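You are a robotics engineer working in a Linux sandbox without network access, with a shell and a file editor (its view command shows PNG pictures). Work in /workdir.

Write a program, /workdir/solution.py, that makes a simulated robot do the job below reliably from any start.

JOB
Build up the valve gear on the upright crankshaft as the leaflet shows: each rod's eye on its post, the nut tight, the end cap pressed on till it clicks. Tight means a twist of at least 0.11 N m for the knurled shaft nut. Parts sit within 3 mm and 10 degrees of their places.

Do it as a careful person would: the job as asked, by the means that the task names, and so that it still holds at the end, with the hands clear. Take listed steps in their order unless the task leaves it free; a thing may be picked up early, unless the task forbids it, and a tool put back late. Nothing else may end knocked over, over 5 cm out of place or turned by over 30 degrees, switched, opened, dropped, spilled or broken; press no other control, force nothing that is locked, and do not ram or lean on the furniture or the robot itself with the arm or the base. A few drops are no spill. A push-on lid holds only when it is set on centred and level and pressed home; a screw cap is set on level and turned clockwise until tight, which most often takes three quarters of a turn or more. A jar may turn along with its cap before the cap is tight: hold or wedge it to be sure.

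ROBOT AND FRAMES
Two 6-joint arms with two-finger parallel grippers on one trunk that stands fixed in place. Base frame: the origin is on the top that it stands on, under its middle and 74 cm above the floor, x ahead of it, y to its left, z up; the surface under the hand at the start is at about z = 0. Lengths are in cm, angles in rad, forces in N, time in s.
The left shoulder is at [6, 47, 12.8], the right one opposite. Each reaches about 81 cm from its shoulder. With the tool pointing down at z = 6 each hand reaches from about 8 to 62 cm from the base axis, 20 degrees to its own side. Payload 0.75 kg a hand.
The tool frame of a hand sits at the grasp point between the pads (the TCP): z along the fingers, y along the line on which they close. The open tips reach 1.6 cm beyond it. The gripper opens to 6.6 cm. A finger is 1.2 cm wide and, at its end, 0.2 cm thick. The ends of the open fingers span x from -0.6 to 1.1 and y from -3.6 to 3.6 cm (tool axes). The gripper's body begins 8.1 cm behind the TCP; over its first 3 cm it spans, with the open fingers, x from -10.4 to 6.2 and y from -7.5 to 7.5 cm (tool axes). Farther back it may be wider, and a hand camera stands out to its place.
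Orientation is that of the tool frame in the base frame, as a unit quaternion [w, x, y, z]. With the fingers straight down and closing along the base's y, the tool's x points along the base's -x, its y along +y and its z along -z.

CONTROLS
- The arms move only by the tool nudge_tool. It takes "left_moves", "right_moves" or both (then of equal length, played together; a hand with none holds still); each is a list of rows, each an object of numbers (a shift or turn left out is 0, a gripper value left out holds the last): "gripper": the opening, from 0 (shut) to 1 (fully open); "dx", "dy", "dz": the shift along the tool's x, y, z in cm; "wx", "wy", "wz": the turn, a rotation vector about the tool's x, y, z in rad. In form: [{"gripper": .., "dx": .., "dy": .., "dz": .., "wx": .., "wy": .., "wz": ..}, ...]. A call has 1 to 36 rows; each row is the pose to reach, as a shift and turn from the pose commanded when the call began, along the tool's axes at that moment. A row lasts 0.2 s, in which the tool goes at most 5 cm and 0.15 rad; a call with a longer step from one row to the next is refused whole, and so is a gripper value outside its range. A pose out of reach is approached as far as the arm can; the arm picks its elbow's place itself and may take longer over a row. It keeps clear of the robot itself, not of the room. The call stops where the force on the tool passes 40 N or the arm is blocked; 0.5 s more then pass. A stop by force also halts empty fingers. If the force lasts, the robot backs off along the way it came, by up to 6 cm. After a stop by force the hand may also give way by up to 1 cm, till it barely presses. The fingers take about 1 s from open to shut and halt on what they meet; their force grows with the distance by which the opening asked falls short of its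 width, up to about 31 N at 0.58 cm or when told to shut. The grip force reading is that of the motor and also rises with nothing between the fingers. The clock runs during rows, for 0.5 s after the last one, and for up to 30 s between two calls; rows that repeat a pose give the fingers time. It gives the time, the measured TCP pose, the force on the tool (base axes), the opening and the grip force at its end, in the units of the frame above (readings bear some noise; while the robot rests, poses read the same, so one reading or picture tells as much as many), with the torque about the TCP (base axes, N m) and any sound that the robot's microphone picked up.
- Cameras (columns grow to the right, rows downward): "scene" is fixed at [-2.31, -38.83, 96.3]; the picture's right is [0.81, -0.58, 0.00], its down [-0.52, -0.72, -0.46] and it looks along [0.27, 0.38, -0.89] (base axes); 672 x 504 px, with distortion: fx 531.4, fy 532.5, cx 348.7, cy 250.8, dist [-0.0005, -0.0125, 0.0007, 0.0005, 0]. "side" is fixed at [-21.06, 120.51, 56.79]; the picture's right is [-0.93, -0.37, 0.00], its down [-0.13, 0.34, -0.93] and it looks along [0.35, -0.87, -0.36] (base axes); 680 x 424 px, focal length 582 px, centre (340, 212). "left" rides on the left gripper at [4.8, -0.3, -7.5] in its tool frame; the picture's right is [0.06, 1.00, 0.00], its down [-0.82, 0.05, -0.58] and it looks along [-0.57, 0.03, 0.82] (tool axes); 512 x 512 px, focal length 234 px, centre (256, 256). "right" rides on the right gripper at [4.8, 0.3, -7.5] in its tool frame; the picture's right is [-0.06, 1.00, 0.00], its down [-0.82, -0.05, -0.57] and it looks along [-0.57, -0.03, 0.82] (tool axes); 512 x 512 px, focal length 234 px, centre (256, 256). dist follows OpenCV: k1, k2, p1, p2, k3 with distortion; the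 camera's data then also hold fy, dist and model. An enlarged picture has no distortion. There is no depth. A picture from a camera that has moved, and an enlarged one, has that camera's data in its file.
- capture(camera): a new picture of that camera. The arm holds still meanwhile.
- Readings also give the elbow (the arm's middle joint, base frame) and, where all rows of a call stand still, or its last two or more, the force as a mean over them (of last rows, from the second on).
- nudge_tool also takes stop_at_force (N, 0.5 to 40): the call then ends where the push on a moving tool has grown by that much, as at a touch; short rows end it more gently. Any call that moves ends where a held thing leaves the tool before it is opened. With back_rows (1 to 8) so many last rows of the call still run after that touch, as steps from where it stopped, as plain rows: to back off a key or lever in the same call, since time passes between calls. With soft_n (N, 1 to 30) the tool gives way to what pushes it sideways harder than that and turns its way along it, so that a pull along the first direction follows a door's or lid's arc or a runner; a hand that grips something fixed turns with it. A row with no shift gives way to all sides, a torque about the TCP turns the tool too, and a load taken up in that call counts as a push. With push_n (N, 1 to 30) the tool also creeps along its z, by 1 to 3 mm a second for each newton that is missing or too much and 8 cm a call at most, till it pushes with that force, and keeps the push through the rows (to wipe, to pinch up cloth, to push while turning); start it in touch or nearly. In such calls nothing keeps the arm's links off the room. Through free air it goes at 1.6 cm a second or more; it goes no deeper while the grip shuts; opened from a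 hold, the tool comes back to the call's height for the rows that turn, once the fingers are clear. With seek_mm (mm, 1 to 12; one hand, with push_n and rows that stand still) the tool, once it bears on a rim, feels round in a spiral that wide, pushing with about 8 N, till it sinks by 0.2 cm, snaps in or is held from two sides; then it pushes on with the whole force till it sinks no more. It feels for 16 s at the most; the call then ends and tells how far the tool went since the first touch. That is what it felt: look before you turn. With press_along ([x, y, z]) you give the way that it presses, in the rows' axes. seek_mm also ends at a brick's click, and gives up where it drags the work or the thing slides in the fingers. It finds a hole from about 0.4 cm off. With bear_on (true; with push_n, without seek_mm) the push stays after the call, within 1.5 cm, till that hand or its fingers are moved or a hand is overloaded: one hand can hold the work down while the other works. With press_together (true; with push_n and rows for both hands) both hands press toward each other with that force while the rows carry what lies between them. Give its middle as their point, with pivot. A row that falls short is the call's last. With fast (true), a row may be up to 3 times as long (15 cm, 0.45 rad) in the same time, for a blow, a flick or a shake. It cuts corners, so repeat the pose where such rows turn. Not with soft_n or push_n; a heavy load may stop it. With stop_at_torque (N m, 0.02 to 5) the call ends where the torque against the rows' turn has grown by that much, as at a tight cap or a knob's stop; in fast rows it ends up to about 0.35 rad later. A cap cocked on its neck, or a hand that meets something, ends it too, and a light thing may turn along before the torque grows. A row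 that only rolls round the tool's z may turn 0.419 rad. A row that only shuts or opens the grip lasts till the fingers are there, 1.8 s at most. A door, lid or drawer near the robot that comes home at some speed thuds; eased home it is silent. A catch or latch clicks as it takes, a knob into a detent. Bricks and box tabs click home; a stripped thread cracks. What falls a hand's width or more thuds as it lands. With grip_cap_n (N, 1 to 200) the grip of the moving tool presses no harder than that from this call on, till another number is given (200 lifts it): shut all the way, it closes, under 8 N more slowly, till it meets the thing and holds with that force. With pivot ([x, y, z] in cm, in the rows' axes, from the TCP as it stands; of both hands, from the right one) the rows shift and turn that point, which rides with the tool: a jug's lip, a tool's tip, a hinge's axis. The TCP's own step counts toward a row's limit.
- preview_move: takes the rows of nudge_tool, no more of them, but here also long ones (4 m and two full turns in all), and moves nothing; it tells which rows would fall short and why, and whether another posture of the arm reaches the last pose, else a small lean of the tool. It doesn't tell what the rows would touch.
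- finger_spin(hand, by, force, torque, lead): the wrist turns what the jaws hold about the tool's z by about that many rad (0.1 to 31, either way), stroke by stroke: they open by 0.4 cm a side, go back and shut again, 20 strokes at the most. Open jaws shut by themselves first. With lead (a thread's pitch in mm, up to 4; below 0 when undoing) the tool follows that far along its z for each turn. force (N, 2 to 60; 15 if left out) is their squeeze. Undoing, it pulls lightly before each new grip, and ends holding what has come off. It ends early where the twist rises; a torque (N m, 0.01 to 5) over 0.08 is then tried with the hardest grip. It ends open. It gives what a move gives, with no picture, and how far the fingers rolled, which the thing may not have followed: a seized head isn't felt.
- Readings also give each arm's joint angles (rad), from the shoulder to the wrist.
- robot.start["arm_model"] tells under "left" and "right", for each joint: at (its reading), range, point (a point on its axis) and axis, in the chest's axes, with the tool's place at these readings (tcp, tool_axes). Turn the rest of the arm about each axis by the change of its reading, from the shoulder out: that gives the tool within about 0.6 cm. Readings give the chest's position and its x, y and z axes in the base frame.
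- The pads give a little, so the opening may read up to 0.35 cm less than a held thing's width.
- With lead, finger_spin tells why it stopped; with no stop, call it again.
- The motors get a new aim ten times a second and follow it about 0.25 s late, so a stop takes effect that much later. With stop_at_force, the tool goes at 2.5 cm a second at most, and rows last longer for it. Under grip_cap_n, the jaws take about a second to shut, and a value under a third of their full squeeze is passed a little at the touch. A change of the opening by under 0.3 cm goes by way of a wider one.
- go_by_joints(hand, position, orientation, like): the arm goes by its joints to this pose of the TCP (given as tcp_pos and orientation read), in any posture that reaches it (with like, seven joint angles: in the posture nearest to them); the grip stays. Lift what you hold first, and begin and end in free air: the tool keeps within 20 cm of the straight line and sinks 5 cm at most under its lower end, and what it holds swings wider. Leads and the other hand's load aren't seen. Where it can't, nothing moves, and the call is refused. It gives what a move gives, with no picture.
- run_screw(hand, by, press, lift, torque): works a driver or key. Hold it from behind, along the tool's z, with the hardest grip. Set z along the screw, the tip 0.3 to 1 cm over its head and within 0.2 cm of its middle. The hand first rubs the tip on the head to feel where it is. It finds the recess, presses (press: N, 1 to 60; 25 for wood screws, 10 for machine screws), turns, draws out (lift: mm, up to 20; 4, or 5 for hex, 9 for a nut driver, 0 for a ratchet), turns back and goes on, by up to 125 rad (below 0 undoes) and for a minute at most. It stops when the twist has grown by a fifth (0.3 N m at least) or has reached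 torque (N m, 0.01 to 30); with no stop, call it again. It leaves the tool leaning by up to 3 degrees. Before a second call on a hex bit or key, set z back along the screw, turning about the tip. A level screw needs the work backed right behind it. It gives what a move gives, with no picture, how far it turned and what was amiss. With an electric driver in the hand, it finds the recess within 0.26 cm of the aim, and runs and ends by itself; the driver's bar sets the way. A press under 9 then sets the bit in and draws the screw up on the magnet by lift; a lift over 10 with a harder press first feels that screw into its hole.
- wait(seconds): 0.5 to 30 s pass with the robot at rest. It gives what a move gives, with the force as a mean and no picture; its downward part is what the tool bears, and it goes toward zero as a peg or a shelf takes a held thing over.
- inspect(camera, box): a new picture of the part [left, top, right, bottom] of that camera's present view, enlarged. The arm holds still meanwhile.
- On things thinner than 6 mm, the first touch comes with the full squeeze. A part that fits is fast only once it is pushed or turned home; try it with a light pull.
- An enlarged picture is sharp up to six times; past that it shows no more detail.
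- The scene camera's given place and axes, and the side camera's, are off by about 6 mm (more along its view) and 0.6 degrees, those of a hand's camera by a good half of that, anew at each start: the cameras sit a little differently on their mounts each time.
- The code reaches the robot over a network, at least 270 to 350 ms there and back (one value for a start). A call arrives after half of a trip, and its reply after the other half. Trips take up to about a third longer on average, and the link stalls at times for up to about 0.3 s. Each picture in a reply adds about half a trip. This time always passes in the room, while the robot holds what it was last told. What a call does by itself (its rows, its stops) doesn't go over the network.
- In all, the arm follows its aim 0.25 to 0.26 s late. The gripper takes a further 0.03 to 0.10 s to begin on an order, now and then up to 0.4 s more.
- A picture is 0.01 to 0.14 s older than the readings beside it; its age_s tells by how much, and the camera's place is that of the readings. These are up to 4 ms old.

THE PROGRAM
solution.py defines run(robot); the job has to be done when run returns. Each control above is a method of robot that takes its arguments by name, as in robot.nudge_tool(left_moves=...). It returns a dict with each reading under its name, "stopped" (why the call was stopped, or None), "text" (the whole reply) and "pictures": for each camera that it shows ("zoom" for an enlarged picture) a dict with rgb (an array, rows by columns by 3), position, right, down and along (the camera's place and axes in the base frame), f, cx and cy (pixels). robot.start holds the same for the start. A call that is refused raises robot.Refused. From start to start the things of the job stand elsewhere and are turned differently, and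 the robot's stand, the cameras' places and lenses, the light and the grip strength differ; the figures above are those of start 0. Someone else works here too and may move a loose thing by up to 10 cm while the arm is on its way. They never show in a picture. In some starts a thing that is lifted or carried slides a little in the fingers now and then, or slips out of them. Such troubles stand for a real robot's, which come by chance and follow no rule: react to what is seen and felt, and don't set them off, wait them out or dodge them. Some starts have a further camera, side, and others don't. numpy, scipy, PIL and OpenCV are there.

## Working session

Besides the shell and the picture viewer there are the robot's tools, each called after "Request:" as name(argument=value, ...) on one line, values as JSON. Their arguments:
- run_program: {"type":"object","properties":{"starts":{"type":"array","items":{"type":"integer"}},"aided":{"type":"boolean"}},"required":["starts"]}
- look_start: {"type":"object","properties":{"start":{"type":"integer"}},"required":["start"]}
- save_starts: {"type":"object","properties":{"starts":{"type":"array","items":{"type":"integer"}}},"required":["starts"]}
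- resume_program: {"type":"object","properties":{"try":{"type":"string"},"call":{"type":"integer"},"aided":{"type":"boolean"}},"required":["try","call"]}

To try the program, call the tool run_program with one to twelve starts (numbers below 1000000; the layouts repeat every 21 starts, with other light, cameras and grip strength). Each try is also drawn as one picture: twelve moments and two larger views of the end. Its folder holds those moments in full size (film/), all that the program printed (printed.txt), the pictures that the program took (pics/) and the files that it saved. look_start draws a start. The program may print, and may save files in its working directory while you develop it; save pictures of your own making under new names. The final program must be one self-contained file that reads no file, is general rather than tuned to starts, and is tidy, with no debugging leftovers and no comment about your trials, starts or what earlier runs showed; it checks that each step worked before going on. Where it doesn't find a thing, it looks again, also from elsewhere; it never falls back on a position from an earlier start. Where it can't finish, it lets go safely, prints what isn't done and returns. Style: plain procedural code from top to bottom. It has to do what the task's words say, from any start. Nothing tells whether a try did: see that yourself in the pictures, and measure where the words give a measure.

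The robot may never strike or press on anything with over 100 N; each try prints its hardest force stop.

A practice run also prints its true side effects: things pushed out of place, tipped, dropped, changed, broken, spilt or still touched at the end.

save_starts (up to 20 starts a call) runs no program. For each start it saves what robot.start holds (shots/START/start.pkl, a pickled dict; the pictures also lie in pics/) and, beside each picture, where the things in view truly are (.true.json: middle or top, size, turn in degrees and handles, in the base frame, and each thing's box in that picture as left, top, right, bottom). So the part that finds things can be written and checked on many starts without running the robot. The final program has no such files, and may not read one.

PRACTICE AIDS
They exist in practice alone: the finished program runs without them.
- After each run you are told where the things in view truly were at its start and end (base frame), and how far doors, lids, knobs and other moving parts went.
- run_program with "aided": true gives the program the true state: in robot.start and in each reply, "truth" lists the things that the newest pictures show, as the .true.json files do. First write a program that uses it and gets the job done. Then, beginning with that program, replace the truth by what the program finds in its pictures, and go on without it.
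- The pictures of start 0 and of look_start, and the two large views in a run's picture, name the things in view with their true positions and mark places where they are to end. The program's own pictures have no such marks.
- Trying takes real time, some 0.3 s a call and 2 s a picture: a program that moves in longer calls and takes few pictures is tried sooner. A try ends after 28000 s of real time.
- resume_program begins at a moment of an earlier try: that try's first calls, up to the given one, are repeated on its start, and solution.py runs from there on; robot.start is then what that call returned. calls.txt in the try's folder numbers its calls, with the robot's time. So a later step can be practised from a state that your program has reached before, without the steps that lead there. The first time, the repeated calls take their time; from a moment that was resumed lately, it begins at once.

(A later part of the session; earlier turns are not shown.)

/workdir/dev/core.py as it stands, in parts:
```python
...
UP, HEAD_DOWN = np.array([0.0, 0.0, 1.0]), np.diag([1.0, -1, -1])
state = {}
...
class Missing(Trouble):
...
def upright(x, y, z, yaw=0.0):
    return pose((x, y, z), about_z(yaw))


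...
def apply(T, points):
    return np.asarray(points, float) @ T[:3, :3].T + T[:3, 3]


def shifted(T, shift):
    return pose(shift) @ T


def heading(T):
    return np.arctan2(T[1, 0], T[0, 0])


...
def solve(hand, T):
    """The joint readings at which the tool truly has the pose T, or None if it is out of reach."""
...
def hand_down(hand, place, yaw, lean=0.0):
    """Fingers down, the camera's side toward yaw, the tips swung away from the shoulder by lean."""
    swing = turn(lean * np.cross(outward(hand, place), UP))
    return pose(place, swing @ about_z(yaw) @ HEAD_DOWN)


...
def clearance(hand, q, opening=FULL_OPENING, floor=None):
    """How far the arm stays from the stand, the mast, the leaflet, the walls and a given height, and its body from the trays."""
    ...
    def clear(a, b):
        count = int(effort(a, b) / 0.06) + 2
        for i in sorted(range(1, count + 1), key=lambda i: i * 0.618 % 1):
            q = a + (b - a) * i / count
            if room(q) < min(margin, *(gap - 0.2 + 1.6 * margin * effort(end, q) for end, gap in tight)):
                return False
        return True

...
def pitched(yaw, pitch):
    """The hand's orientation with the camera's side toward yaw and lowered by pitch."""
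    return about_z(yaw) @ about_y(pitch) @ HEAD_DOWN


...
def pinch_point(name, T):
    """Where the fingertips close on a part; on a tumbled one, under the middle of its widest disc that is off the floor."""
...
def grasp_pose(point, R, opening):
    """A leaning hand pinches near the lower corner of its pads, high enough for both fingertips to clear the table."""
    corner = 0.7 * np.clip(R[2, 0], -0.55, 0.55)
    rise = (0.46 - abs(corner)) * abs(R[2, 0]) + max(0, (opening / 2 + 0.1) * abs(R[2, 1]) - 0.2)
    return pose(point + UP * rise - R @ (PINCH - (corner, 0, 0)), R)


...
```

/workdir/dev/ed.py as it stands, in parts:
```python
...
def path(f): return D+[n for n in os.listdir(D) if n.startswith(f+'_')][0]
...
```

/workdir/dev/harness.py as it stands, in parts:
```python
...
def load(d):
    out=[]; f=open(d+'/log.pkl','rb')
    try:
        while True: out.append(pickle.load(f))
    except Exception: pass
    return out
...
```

View /tmp/a.png

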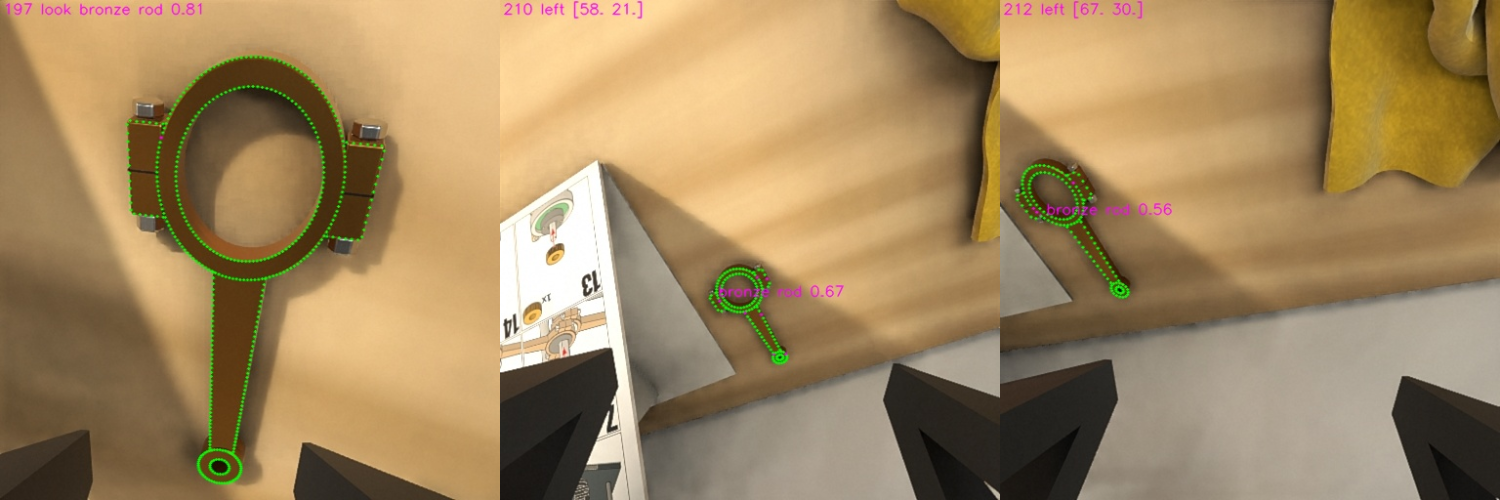

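```bash
cd /workdir; cat > /tmp/r2.py <<'E'
import sys; sys.path.insert(0,'/workdir/dev')
from dv import *
import harness, core, dev_tools
core.note=lambda *a,**k:0
run='/workdir/runs/024_start39'
d,_=pickle.load(open(run+'/state_step4.pkl','rb')); state.clear(); state.update(d)
print('leaflet',state['leaflet'][:3,3],heading(state['leaflet']))
T=upright(62.6,18.45,0.1,np.radians(15))
it=dict(name='bronze rod',pose=T,sure=True,score=1)
print(apply(inv(state['leaflet']),[T[:3,3],apply(T,(3,0,0)),apply(T,(7.2,0,0))]))
point=pinch_point('bronze rod',T); hand='left'
for yaw in heading(T)+np.array([0,np.pi]):
  for lean in (0.3,0.45,0.6,0.75,0.9):
    R=hand_down(hand,point,yaw,lean)[:3,:3]; goal=grasp_pose(point,R,2.05)
    qs=[solve(hand,shifted(goal,UP*r)) for r in (5,2.5,0,-0.4)]
    print('%.2f %.2f'%(yaw,lean),'%.2f'%R[2,1],[None if q is None else round(clearance(hand,q,2.05),2) for q in qs])
  for pitch in (-0.7,-0.45,0.45,0.7):
    R=pitched(yaw,pitch); goal=grasp_pose(point,R,2.05)
    qs=[solve(hand,shifted(goal,UP*r)) for r in (5,2.5,0,-0.4)]
    print('%.2f p %.2f'%(yaw,pitch),[None if q is None else round(clearance(hand,q,2.05),2) for q in qs])
E
python3 /tmp/r2.py; sed -n 130,182p dev/src/d_models.py; grep -n "def find_leaflet" -A32 dev/src/f_calibrate.py
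```

```text
leaflet [52.7 -7.2  0. ] 0.06981317007977318
[[11.665 24.897  0.1  ]
 [14.61  25.469  0.1  ]
 [18.733 26.271  0.1  ]]
0.26 0.30 0.19 [None, None, np.float64(-2.49), np.float64(-2.49)]
0.26 0.45 0.28 [np.float64(-1.74), np.float64(-1.74), np.float64(-1.74), np.float64(-1.74)]
0.26 0.60 0.36 [np.float64(-1.0), np.float64(-1.0), np.float64(-1.0), np.float64(-1.0)]
0.26 0.75 0.44 [np.float64(-0.17), np.float64(-0.29), np.float64(-0.29), np.float64(-0.29)]
0.26 0.90 0.50 [np.float64(0.54), None, None, None]
0.26 p -0.70 [np.float64(-4.27), np.float64(-4.64), np.float64(-4.97), np.float64(-4.99)]
0.26 p -0.45 [np.float64(-4.26), np.float64(-4.42), np.float64(-4.67), np.float64(-4.67)]
0.26 p 0.45 [None, None, None, None]
0.26 p 0.70 [None, None, None, None]
3.40 0.30 -0.19 [None, None, None, None]
3.40 0.45 -0.28 [np.float64(-1.72), np.float64(-1.72), np.float64(-1.72), np.float64(-1.72)]
3.40 0.60 -0.36 [np.float64(-0.98), np.float64(-0.98), np.float64(-0.98), np.float64(-0.98)]
3.40 0.75 -0.44 [np.float64(-0.21), np.float64(-0.26), np.float64(-0.26), np.float64(-0.26)]
3.40 0.90 -0.50 [np.float64(0.5), None, None, None]
3.40 p -0.70 [None, None, None, None]
3.40 p -0.45 [None, None, None, None]
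3.40 p 0.45 [None, np.float64(-4.47), np.float64(-4.65), np.float64(-4.65)]
3.40 p 0.70 [np.float64(-4.26), np.float64(-4.61), np.float64(-4.97), np.float64(-4.97)]
def middle(name, T):
    return apply(T, (*PARTS[name]["centre"], PARTS[name]["height"] / 2))


def gap_to_part(name, T, points):
    """How far points on the table (x, y) lie outside a part's outline."""
    model = PARTS[name]
    if not model["length"]:
        return norm(points - middle(name, T)[:2], axis=1) - model["radius"]
    x, y = ((points - T[:2, 3]) @ about_z(heading(T))[:2, :2]).T
    return np.minimum(np.hypot(x, y) - 2.5, np.hypot(x - np.clip(x, 0, model["length"]), y) - 0.7)


def lowest_point(name, T):
    if PARTS[name]["length"]:
        return outline_points(name, T)[:, 2].min()
    solids = TUMBLED[name]["solids"] + PARTS[name]["solids"]
    return min(apply(T, (*shape[:2], z))[2] - shape[2] * np.sin(tilt(T))
               for shape, *ends, _ in solids for z in ends)


def placed_solids(model, T):
    """A model's solids at an upright pose, with no edges of their own."""
    flat = lambda points: apply(T, np.c_[points, np.zeros(len(points))])[:, :2]
    return [(disc(*flat([shape[:2]])[0], shape[2]) if shape.ndim == 1 else flat(shape), low + T[2, 3], high + T[2, 3], "")
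            for shape, low, high, _ in model["solids"]]


def built_stand():
    """The stand, with the parts that are on it hiding what lies behind them."""
    model = bare_stand()
    for name, seat in STEPS[:state["built"]]:
        model["solids"] += placed_solids(PARTS[name], seat)
    return model


def leaflet_edges():
    """The outline of the leaflet's face and of its dark panel; its frame lies under the middle of its foot."""
    marks = []
    for frame in (box(-21, 21, 0, 29.7), box(-19.5, -8.9, 0.9, 8.0)):
        corners = [(0.3 + s * np.sin(LEAFLET_LEAN), y, 0.3 + s * np.cos(LEAFLET_LEAN)) for y, s in frame]
        marks += list(zip(corners, corners[1:] + corners[:1]))
    return {"solids": [], "marks": marks}


def finger_edges(opening):
    marks = []
    for s in (1, -1):
        front, back = np.array([0.77, s * opening / 2, 1.55]), np.array([-0.155, s * opening / 2, 1.55])
        outer = front + (0, s * 0.395, 0)
        marks += [(front, back), (back, back + (-1.476, s * 0.416, -4)), (outer, outer + (0.6, s * 1.32, -3))]
    return {"solids": [], "marks": marks}

188:def find_leaflet():
189-    """Finds the leaflet, which stands behind the work, so that the hands can keep off it."""
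190-    points, ways = edges(leaflet_edges(), np.array([-20, 0, 30]), 1.3)
191-    places, best = grid(np.arange(38, 66, 0.7), np.arange(-45, 45, 0.7), [0]), []
192-    views = [(picture, inv(camera), fft.ifft2(smooth_spectrum(edge_field(tones(picture, 0.7)), 2.0)))
193-             for picture, camera, _ in start_views()]
194-    for yaw in np.radians(np.arange(-10, 11, 2)):
195-        scores = 0
196-        for picture, back, field in views:
197-            at, ahead = (pixels(picture, apply(back, places[:, None] + p @ about_z(yaw).T)) for p in (points, points + 0.1 * ways))
198-            use, along = inside(picture, at), (ahead - at) @ [1, 1j]
199-            columns, rows = np.rint(at * use[..., None]).astype(int).transpose(2, 0, 1)
200-            scores = scores - (field[rows, columns] * np.conj(along) ** 2 / (abs(along) ** 2 + 1e-9) * use).real.mean(1)
201-        best.append((scores.max(), upright(*places[scores.argmax()], yaw)))
202-    state["leaflet"] = max(best, key=lambda f: f[0])[1]
```

View /workdir/runs/024_start39/film.png

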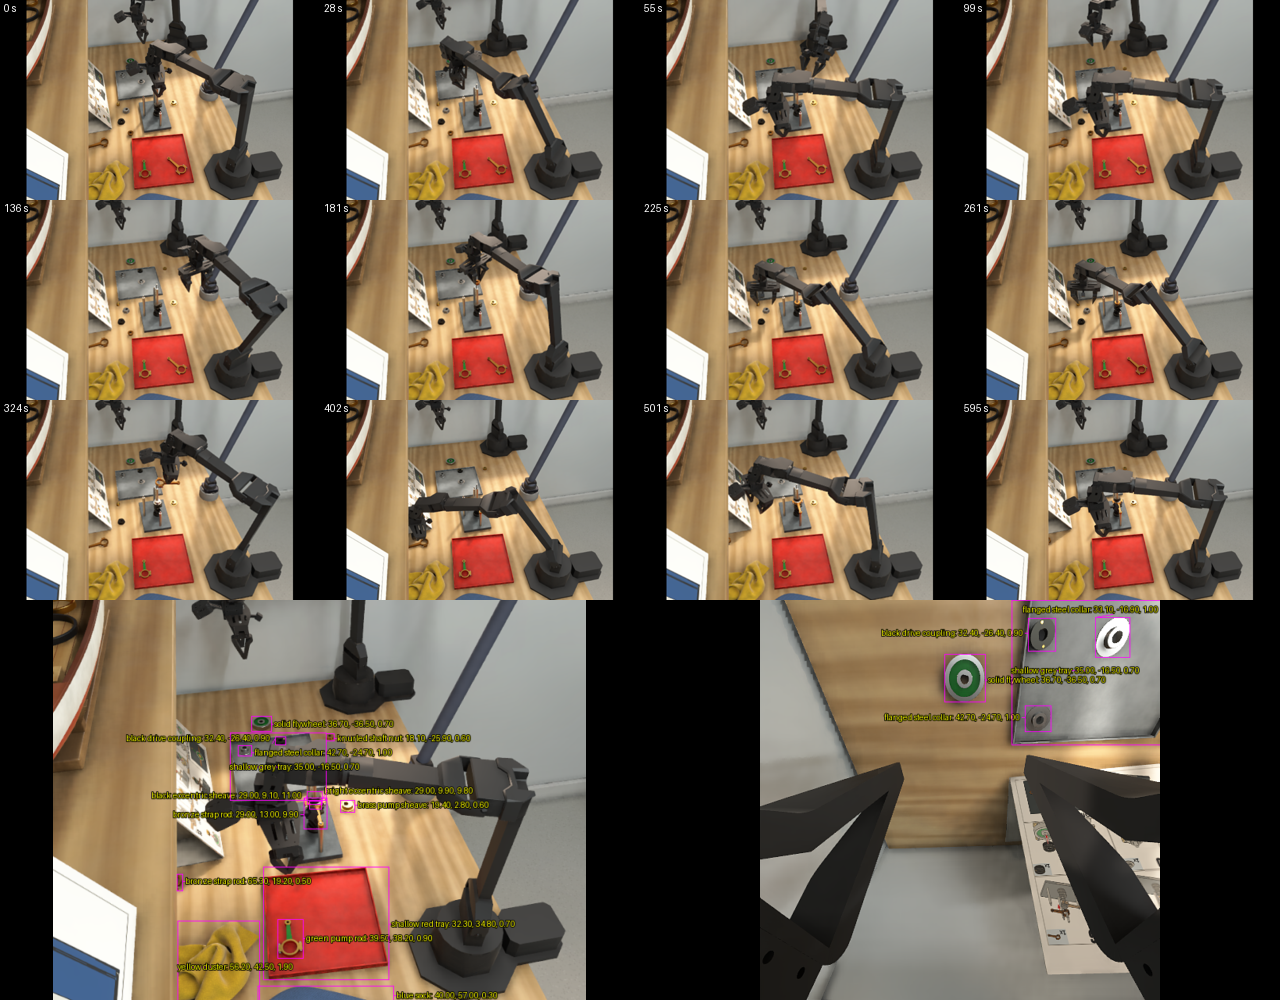

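```bash
cd /workdir; F='DROP|TROUBLE|GONE|UNREACH|MOVED|REFUSED|Not done|not parked|shaft |Traceback|set down|take |DONE'; for s in 221 220; do echo == $s; grep -E "$F" runs/024_start$s/out.txt | cut -c1-200 | tail -32; done
```

```text
== 221
[561] take brass sheave left direct False [25.391 29.635  1.525] tilt 3.13 lean 0.75 gap 1.00 [([25.6, 29.9, 1.0], -39.0, 180)]
[572] set down brass sheave 2.38 1.58 [12.581 21.018  2.76 ] [-0.073 -0.254 -0.03 ] False
[587] take brass sheave left direct True [13.688 22.161 -0.027] tilt 0.00 lean 0.00 gap 1.00 [([14.0, 22.6, 0.6], 53.0, 0)]
[609] DONE 6 brass sheave
[613] take green rod left direct True [35.76  18.608  0.016] tilt 0.00 lean 0.00 gap 1.00 [([38.8, 19.2, 0.5], 4.0, 0)]
[631] DONE 7 green rod
[636] take collar right direct False [29.145 -9.28   0.481] tilt 0.00 lean 0.00 gap 1.00 [([24.0, 9.5, 12.2], 178.0, 0), ([30.0, -9.1, 1.0], -136.0, 0)]
[648] set down collar -0.00 0.00 [9.903 3.782 1.859] [ 0.066 -0.037  0.233] True
[657] take collar left direct True [ 9.959  3.747 -0.061] tilt 0.00 lean 0.00 gap 1.00 [([24.0, 9.5, 12.2], 178.0, 0), ([10.8, 4.0, 0.6], 45.0, 0)]
[678] DONE 8 collar
[684] take flywheel right direct False [ 36.86  -13.021   0.496] tilt 0.00 lean 0.00 gap 1.00 [([37.8, -12.8, 1.1], 0.0, 0)]
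[696] set down flywheel -0.01 0.00 [9.784 7.974 2.019] [-0.022 -0.069  0.006] True
[708] take flywheel left direct True [ 9.873  7.902 -0.081] tilt 0.00 lean 0.00 gap 1.00 [([10.7, 8.0, 0.7], -162.0, 0)]
[718] DROP flywheel [11.794  6.299 13.025] [([13.6, 11.0, 0.7], -162.0, 0)]
[718] TROUBLE practice drop
[732] take flywheel left direct True [12.898 10.851 -0.05 ] tilt 0.00 lean 0.00 gap 1.00 [([13.6, 11.0, 0.7], -162.0, 0)]
[757] DONE 9 flywheel
[761] take coupling left direct True [13.403 -2.918 -0.038] tilt 0.00 lean 0.00 gap 1.00 [([14.3, -2.7, 0.5], -159.0, 0)]
[769] TROUBLE the left arm was stopped: stopped in row 1 (left hand): the held thing left the tool; the commanded pose is now the measured one
[786] take coupling left direct True [13.199 -3.02  -0.03 ] tilt 0.00 lean 0.00 gap 1.00 [([14.1, -2.8, 0.5], -157.0, 0)]
[797] DROP coupling [13.88   2.409 16.686] [([16.4, 0.8, 0.5], 161.0, 180)]
[797] TROUBLE practice drop
[824] take coupling left direct False [15.479  0.642  0.967] tilt 3.09 lean 0.25 gap 0.27 [([16.4, 0.8, 0.5], 161.0, 180)]
[832] TROUBLE the left arm was stopped: left hand out of reach, approached as far as the arm can
[837] TROUBLE the left arm was stopped: left hand out of reach, approached as far as the arm can
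[842] TROUBLE the left arm was stopped: left hand out of reach, approached as far as the arm can
[847] TROUBLE the left arm was stopped: left hand out of reach, approached as far as the arm can
[852] TROUBLE the left arm was stopped: left hand out of reach, approached as far as the arm can
[857] TROUBLE the left arm was stopped: left hand out of reach, approached as far as the arm can
[862] TROUBLE the left arm was stopped: left hand out of reach, approached as far as the arm can
[867] TROUBLE the left arm was stopped: left hand out of reach, approached as far as the arm can
[867] Not done, because the left arm was stopped: left hand out of reach, approached as far as the arm can: coupling, nut, cap.
== 220
[158] DROP bronze rod [16.834 -0.594 17.214] [([34.3, 14.9, 0.9], 57.0, 0), ([21.8, -3.4, 0.5], -86.0, 0)]
[158] TROUBLE practice drop
[171] take bronze rod left direct False [21.114 -0.206  0.094] tilt 0.00 lean 0.45 gap 1.00 [([34.3, 14.9, 0.9], 57.0, 0), ([21.8, -3.4, 0.5], -86.0, 0)]
[181] set down bronze rod 0.45 0.00 [13.978  2.272  2.027] [ 0.119 -0.121 -0.023] True
[188] take bronze rod right direct True [14.228  4.881 -0.115] tilt 0.00 lean 0.00 gap 1.00 [([34.3, 14.9, 0.9], 57.0, 0), ([14.6, 1.8, 0.5], -90.0, 0)]
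[204] DONE 2 bronze rod
[210] take black sheave left direct False [36.275  6.077  0.455] tilt 0.00 lean 0.00 gap 1.00 [([37.3, 5.8, 1.1], -40.0, 0)]
[220] set down black sheave 0.00 0.00 [ 9.824 -3.65   2.023] [-0.056 -0.05   0.026] True
[228] take black sheave right direct True [10.509 -4.192 -0.153] tilt 0.00 lean 0.00 gap 1.00 [([10.5, -4.1, 0.6], 164.0, 0)]
[251] DONE 3 black sheave
[255] take bronze rod left direct False [31.968 12.427  0.409] tilt 0.00 lean 0.00 gap 1.00 [([34.3, 14.9, 0.9], 57.0, 0), ([29.0, -7.1, 9.9], 90.0, 0)]
[267] set down bronze rod 0.01 0.02 [14.143  6.236  1.76 ] [ 0.031 -0.019  0.021] True
[274] take bronze rod right direct True [15.787  8.771  0.162] tilt 0.00 lean 0.00 gap 1.00 [([14.6, 5.9, 0.5], -120.0, 0), ([29.0, -7.1, 9.9], 90.0, 0)]
[287] DROP bronze rod [20.121 -2.762  9.487] [([19.0, -6.3, 1.7], -123.0, 0), ([29.0, -7.1, 9.9], 90.0, 0)]
[287] TROUBLE practice drop
[318] take bronze rod right direct False [20.096 -3.901  1.047] tilt 0.00 lean 0.45 gap 1.00 [([19.0, -6.3, 1.7], -123.0, 0), ([29.0, -7.1, 9.9], 90.0, 0)]
[330] set down bronze rod 0.45 0.00 [12.112  1.935  1.926] [ 0.229  0.148 -0.139] False
[339] take bronze rod left direct False [7.309 4.786 0.025] tilt 0.00 lean 0.25 gap 1.00 [([10.4, 3.3, 0.5], -30.0, 0), ([29.0, -7.1, 9.9], 90.0, 0)]
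[349] set down bronze rod -0.25 0.04 [12.241 -5.598  1.805] [-0.002 -0.063 -0.056] True
[359] take bronze rod right direct True [10.549 -8.72  -0.092] tilt 0.00 lean 0.00 gap 1.00 [([12.5, -6.1, 0.5], 60.0, 0), ([29.0, -7.1, 9.9], 90.0, 0)]
[377] DONE 4 bronze rod
[382] take collar right direct True [ 33.6   -30.506   0.346] tilt 0.00 lean 0.00 gap 1.00 [([39.6, -30.3, 1.0], -92.0, 0), ([34.2, -30.7, 1.0], 91.0, 0)]
[404] DONE 5 collar
[410] take brass sheave right direct True [18.241 -5.608  0.006] tilt 0.00 lean 0.00 gap 1.00 [([19.0, -5.6, 0.6], -66.0, 0)]
[437] DONE 6 brass sheave
[443] take green rod left direct False [15.867 21.143 -0.089] tilt 0.00 lean 0.00 gap 1.00 [([14.4, 22.0, 0.5], 157.0, 0)]
[452] set down green rod 0.01 0.00 [14.313 -2.195  1.756] [0.04  0.027 0.019] True
[460] take green rod right direct True [16.668 -3.465 -0.083] tilt 0.00 lean 0.00 gap 1.00 [([15.1, -2.3, 0.5], 150.0, 0)]
[470] DROP green rod [19.436 -6.095 14.618] [([18.6, -9.3, 1.8], -134.0, 90)]
[470] TROUBLE practice drop
[556] TROUBLE the green rod is not found within reach
[556] Not done, because the green rod is not found within reach: green rod, collar, flywheel, coupling, nut, cap.
```

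```bash
cd /workdir; F='DROP|TROUBLE|GONE|UNREACH|MOVED|REFUSED|Not done|not parked|shaft |Traceback|set down|take |DONE'; for s in 222; do echo == $s; grep -E "$F" runs/024_start$s/out.txt | cut -c1-200 | tail -40; done;  for s in 307; do echo == $s; grep -E "$F|seat fly|held fly" runs/024_start$s/out.txt | cut -c1-200 | tail -36; done
```

```text
== 222
[487] take bronze rod right direct False [21.107  5.278 -0.128] tilt 0.00 lean 0.00 gap 1.00 [([29.0, 12.9, 9.9], 90.0, 0), ([17.6, 5.4, 0.5], 176.0, 0)]
[498] set down bronze rod 0.01 0.02 [13.627 -8.009  1.755] [ 0.089  0.042 -0.142] True
[505] take bronze rod left direct True [17.155 -8.138  0.133] tilt 0.00 lean 0.00 gap 1.00 [([29.0, 12.9, 9.9], 90.0, 0), ([13.6, -8.2, 0.5], -179.0, 0)]
[525] DONE 4 bronze rod
[531] take collar right direct False [ 34.071 -13.42    0.534] tilt 0.00 lean 0.00 gap 1.00 [([33.6, -13.6, 1.0], 63.0, 0), ([11.0, -2.2, 0.6], -112.0, 0)]
[541] set down collar -0.00 0.00 [11.592  6.22   2.064] [ 0.112 -0.046 -0.147] True
[550] take collar left direct True [12.152  5.604  0.072] tilt 0.00 lean 0.00 gap 1.00 [([11.5, 5.7, 0.6], 163.0, 0), ([11.0, -2.2, 0.6], -112.0, 0)]
[560] DROP collar [17.43   5.022 11.497] [([19.1, 1.7, 0.6], -127.0, 180), ([11.0, -2.2, 0.6], -112.0, 0)]
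[560] TROUBLE practice drop
[579] take collar right direct False [19.637  1.851  0.976] tilt 3.13 lean 0.70 gap 1.00 [([19.1, 1.7, 0.6], -127.0, 180), ([11.0, -2.2, 0.6], -112.0, 0)]
[588] set down collar 2.44 1.64 [18.556 -2.972  2.96 ] [0.107 0.159 0.134] False
[604] take collar left direct True [19.343 -4.525  0.034] tilt 0.00 lean 0.00 gap 1.00 [([18.8, -4.5, 0.6], -141.0, 0), ([11.0, -2.2, 0.6], -112.0, 0)]
[628] DONE 5 collar
[633] take brass sheave left direct True [42.581 11.662 -0.132] tilt 0.00 lean 0.00 gap 1.00 [([42.0, 12.1, 0.6], 3.0, 0)]
[644] DROP brass sheave [42.678 10.144 19.281] [([38.3, 10.6, 0.8], 165.0, 172)]
[644] TROUBLE practice drop
[654] UNREACHABLE brass sheave [38.94  10.425  1.454]
[665] take brass sheave left direct False [39.247 10.425  1.294] tilt 3.00 lean 0.70 gap 0.68 [([38.3, 10.6, 0.8], 165.0, 172)]
[671] TROUBLE the left arm was stopped: stopped in row 8 (left hand): the held thing left the tool; the commanded pose is now the measured one
[684] take brass sheave left direct False [41.645  9.45   1.056] tilt 3.11 lean 0.70 gap 1.00 [([41.4, 9.1, 0.6], -172.0, 180)]
[696] set down brass sheave 2.41 1.61 [18.589 17.011  2.736] [ 0.251 -0.383  0.017] False
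[711] take brass sheave left direct True [19.945 18.691  0.08 ] tilt 0.00 lean 0.00 gap 1.00 [([19.7, 19.1, 0.6], -38.0, 0)]
[731] DONE 6 brass sheave
[735] take green rod left direct False [56.808 18.969 -0.001] tilt 0.00 lean 0.45 gap 1.00 [([54.1, 18.9, 0.5], -175.0, 0)]
[748] set down green rod 0.45 0.00 [15.888  6.065  1.926] [-0.005 -0.343  0.214] False
[756] take green rod left direct True [20.082  3.253  0.132] tilt 0.00 lean 0.00 gap 1.00 [([17.5, 4.4, 0.5], 150.0, 0)]
[766] DROP green rod [22.145  4.478 11.318] [([19.0, 4.7, 0.5], 148.0, 0)]
[766] TROUBLE practice drop
[783] take green rod right direct False [21.54   3.613 -0.093] tilt 0.00 lean 0.00 gap 1.00 [([19.0, 4.7, 0.5], 148.0, 0)]
[793] set down green rod 0.00 0.01 [11.864  5.784  1.752] [ 0.029 -0.052 -0.145] True
[801] take green rod left direct True [13.447  8.371  0.153] tilt 0.00 lean 0.00 gap 1.00 [([11.8, 6.3, 0.5], -118.0, 0)]
[819] DONE 7 green rod
[824] take collar left direct True [11.51  -2.223  0.079] tilt 0.00 lean 0.00 gap 1.00 [([29.0, 9.5, 12.2], -130.0, 0), ([11.0, -2.2, 0.6], -112.0, 0)]
[845] DONE 8 collar
[850] take flywheel left direct False [43.219 -0.623 -0.095] tilt 0.00 lean 0.25 gap 1.00 [([42.7, -0.5, 0.7], 94.0, 0)]
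[860] TROUBLE the left arm was stopped: stopped in row 11 (left hand): the held thing left the tool; the commanded pose is now the measured one
[873] GONE flywheel [33.488 -2.188  3.046] 0.28842878
[931] GONE flywheel [33.512 -2.074  3.189] 0.17423806
[942] GONE flywheel [37.519  4.697  3.467] 0.14478451
[950] Traceback (most recent call last):
== 307
[514] take flywheel right direct False [ 41.189 -16.745   0.607] tilt 0.00 lean 0.00 gap 1.00 [([40.8, -17.3, 1.1], -90.0, 0)]
[520] held flywheel 0.85 [-0.016 -0.06  -0.009 -0.001 -0.008 -0.018]
[523] set down flywheel -0.00 0.01 [12.317 -5.818  2.031] [ 0.104  0.07  -0.171] True
[530] take flywheel left direct True [11.369 -5.786 -0.131] tilt 0.00 lean 0.00 gap 1.00 [([11.8, -6.1, 0.7], -131.0, 0)]
[538] held flywheel 0.82 [-0.031  0.04   0.013 -0.001  0.005  0.022]
[544] DROP flywheel [29.154  9.415 20.839] [([37.1, -2.9, 1.5], 28.0, 162)]
[544] TROUBLE practice drop
[552] shaft flywheel 0.37 (array([-0.616, -0.314,  0.705,  0.109, -0.07 , -3.123]), [0.36, 0.37, 0.36, 0.34], [([37.1, -2.9, 1.5], 28.0, 162)])
[561] take flywheel right direct False [37.229 -2.786  1.009] tilt 0.31 lean 0.00 gap 1.00 [([37.1, -2.9, 1.5], 28.0, 162)]
[568] held flywheel 0.80 [-0.044 -0.009 -0.065 -0.009 -0.015 -2.646]
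[572] set down flywheel 0.32 0.01 [17.841 10.001  2.105] [ 0.046  0.066 -0.3  ] True
[580] take flywheel left direct True [17.843 10.254 -0.12 ] tilt 0.00 lean 0.00 gap 1.00 [([17.9, 9.8, 0.7], -62.0, 180)]
[588] held flywheel 0.79 [-0.013 -0.012 -0.03   0.005 -0.005 -0.001]
[597] seat flywheel 0.79 [-0.02   0.045 -0.121  0.005 -0.    -0.01 ]
[598] DONE 9 flywheel
[603] take coupling right direct False [ 44.121 -25.91    0.796] tilt 0.00 lean 0.30 gap 0.49 [([43.7, -26.4, 0.9], 128.0, 0)]
[613] set down coupling 0.21 0.19 [18.086 -0.035  2.524] [ 0.101  0.09  -0.298] True
[620] take coupling left direct True [17.858  0.102  0.087] tilt 0.00 lean 0.00 gap 1.00 [([17.9, -0.2, 0.5], 57.0, 0)]
[635] DROP coupling [28.981  9.511 20.048] [([29.0, 9.5, 16.9], -92.0, 0)]
[635] TROUBLE practice drop
[644] shaft coupling 0.76 (array([-0.018,  0.035, -0.106, -0.019,  0.019, -3.035]), [0.76, 0.59, 0.55, 0.45], [([29.0, 9.5, 16.9], -92.0, 0)])
[662] DONE 10 coupling
[668] take nut right direct False [ 20.532 -35.2     0.334] tilt 0.00 lean 0.45 gap 1.00 [([19.9, -35.5, 0.6], -23.0, 0)]
[681] set down nut -0.43 0.02 [10.573  5.674  1.854] [ 0.224  0.074 -0.171] True
[690] take nut left direct True [9.998 6.293 0.082] tilt 0.00 lean 0.00 gap 1.00 [([10.0, 5.9, 0.6], -39.0, 0)]
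[704] DROP nut [28.563 10.131 20.513] [([21.2, 9.1, 0.6], 131.0, 180)]
[704] TROUBLE practice drop
[712] shaft nut 0.50 (array([-0.489,  0.962,  1.349,  0.098,  0.018,  0.001]), [0.49, 0.5, 0.42], [([21.2, 9.1, 0.6], 131.0, 180)])
[721] take nut left direct False [21.038  9.48   1.333] tilt 3.07 lean 0.70 gap 0.39 [([21.2, 9.1, 0.6], 131.0, 180)]
[732] set down nut 2.50 1.70 [13.267 17.584  2.177] [-0.034 -0.104 -0.095] False
[775] take nut left direct False [11.709 16.585  1.32 ] tilt 1.58 lean 0.70 gap 1.00 [([12.2, 16.4, 1.1], -59.0, 90)]
[787] set down nut 0.88 0.08 [19.428 -0.328  1.818] [-0.084 -0.188  0.045] False
[795] take nut left direct True [20.064 -0.123  0.036] tilt 0.00 lean 0.00 gap 1.00 [([20.1, -0.5, 0.6], -39.0, 0)]
[939] DONE 11 nut
[945] take cap right direct False [ 38.713 -26.394   0.811] tilt 0.00 lean 0.00 gap 0.67 [([38.2, -26.9, 1.2], 26.0, 0)]
[950] Traceback (most recent call last):
```

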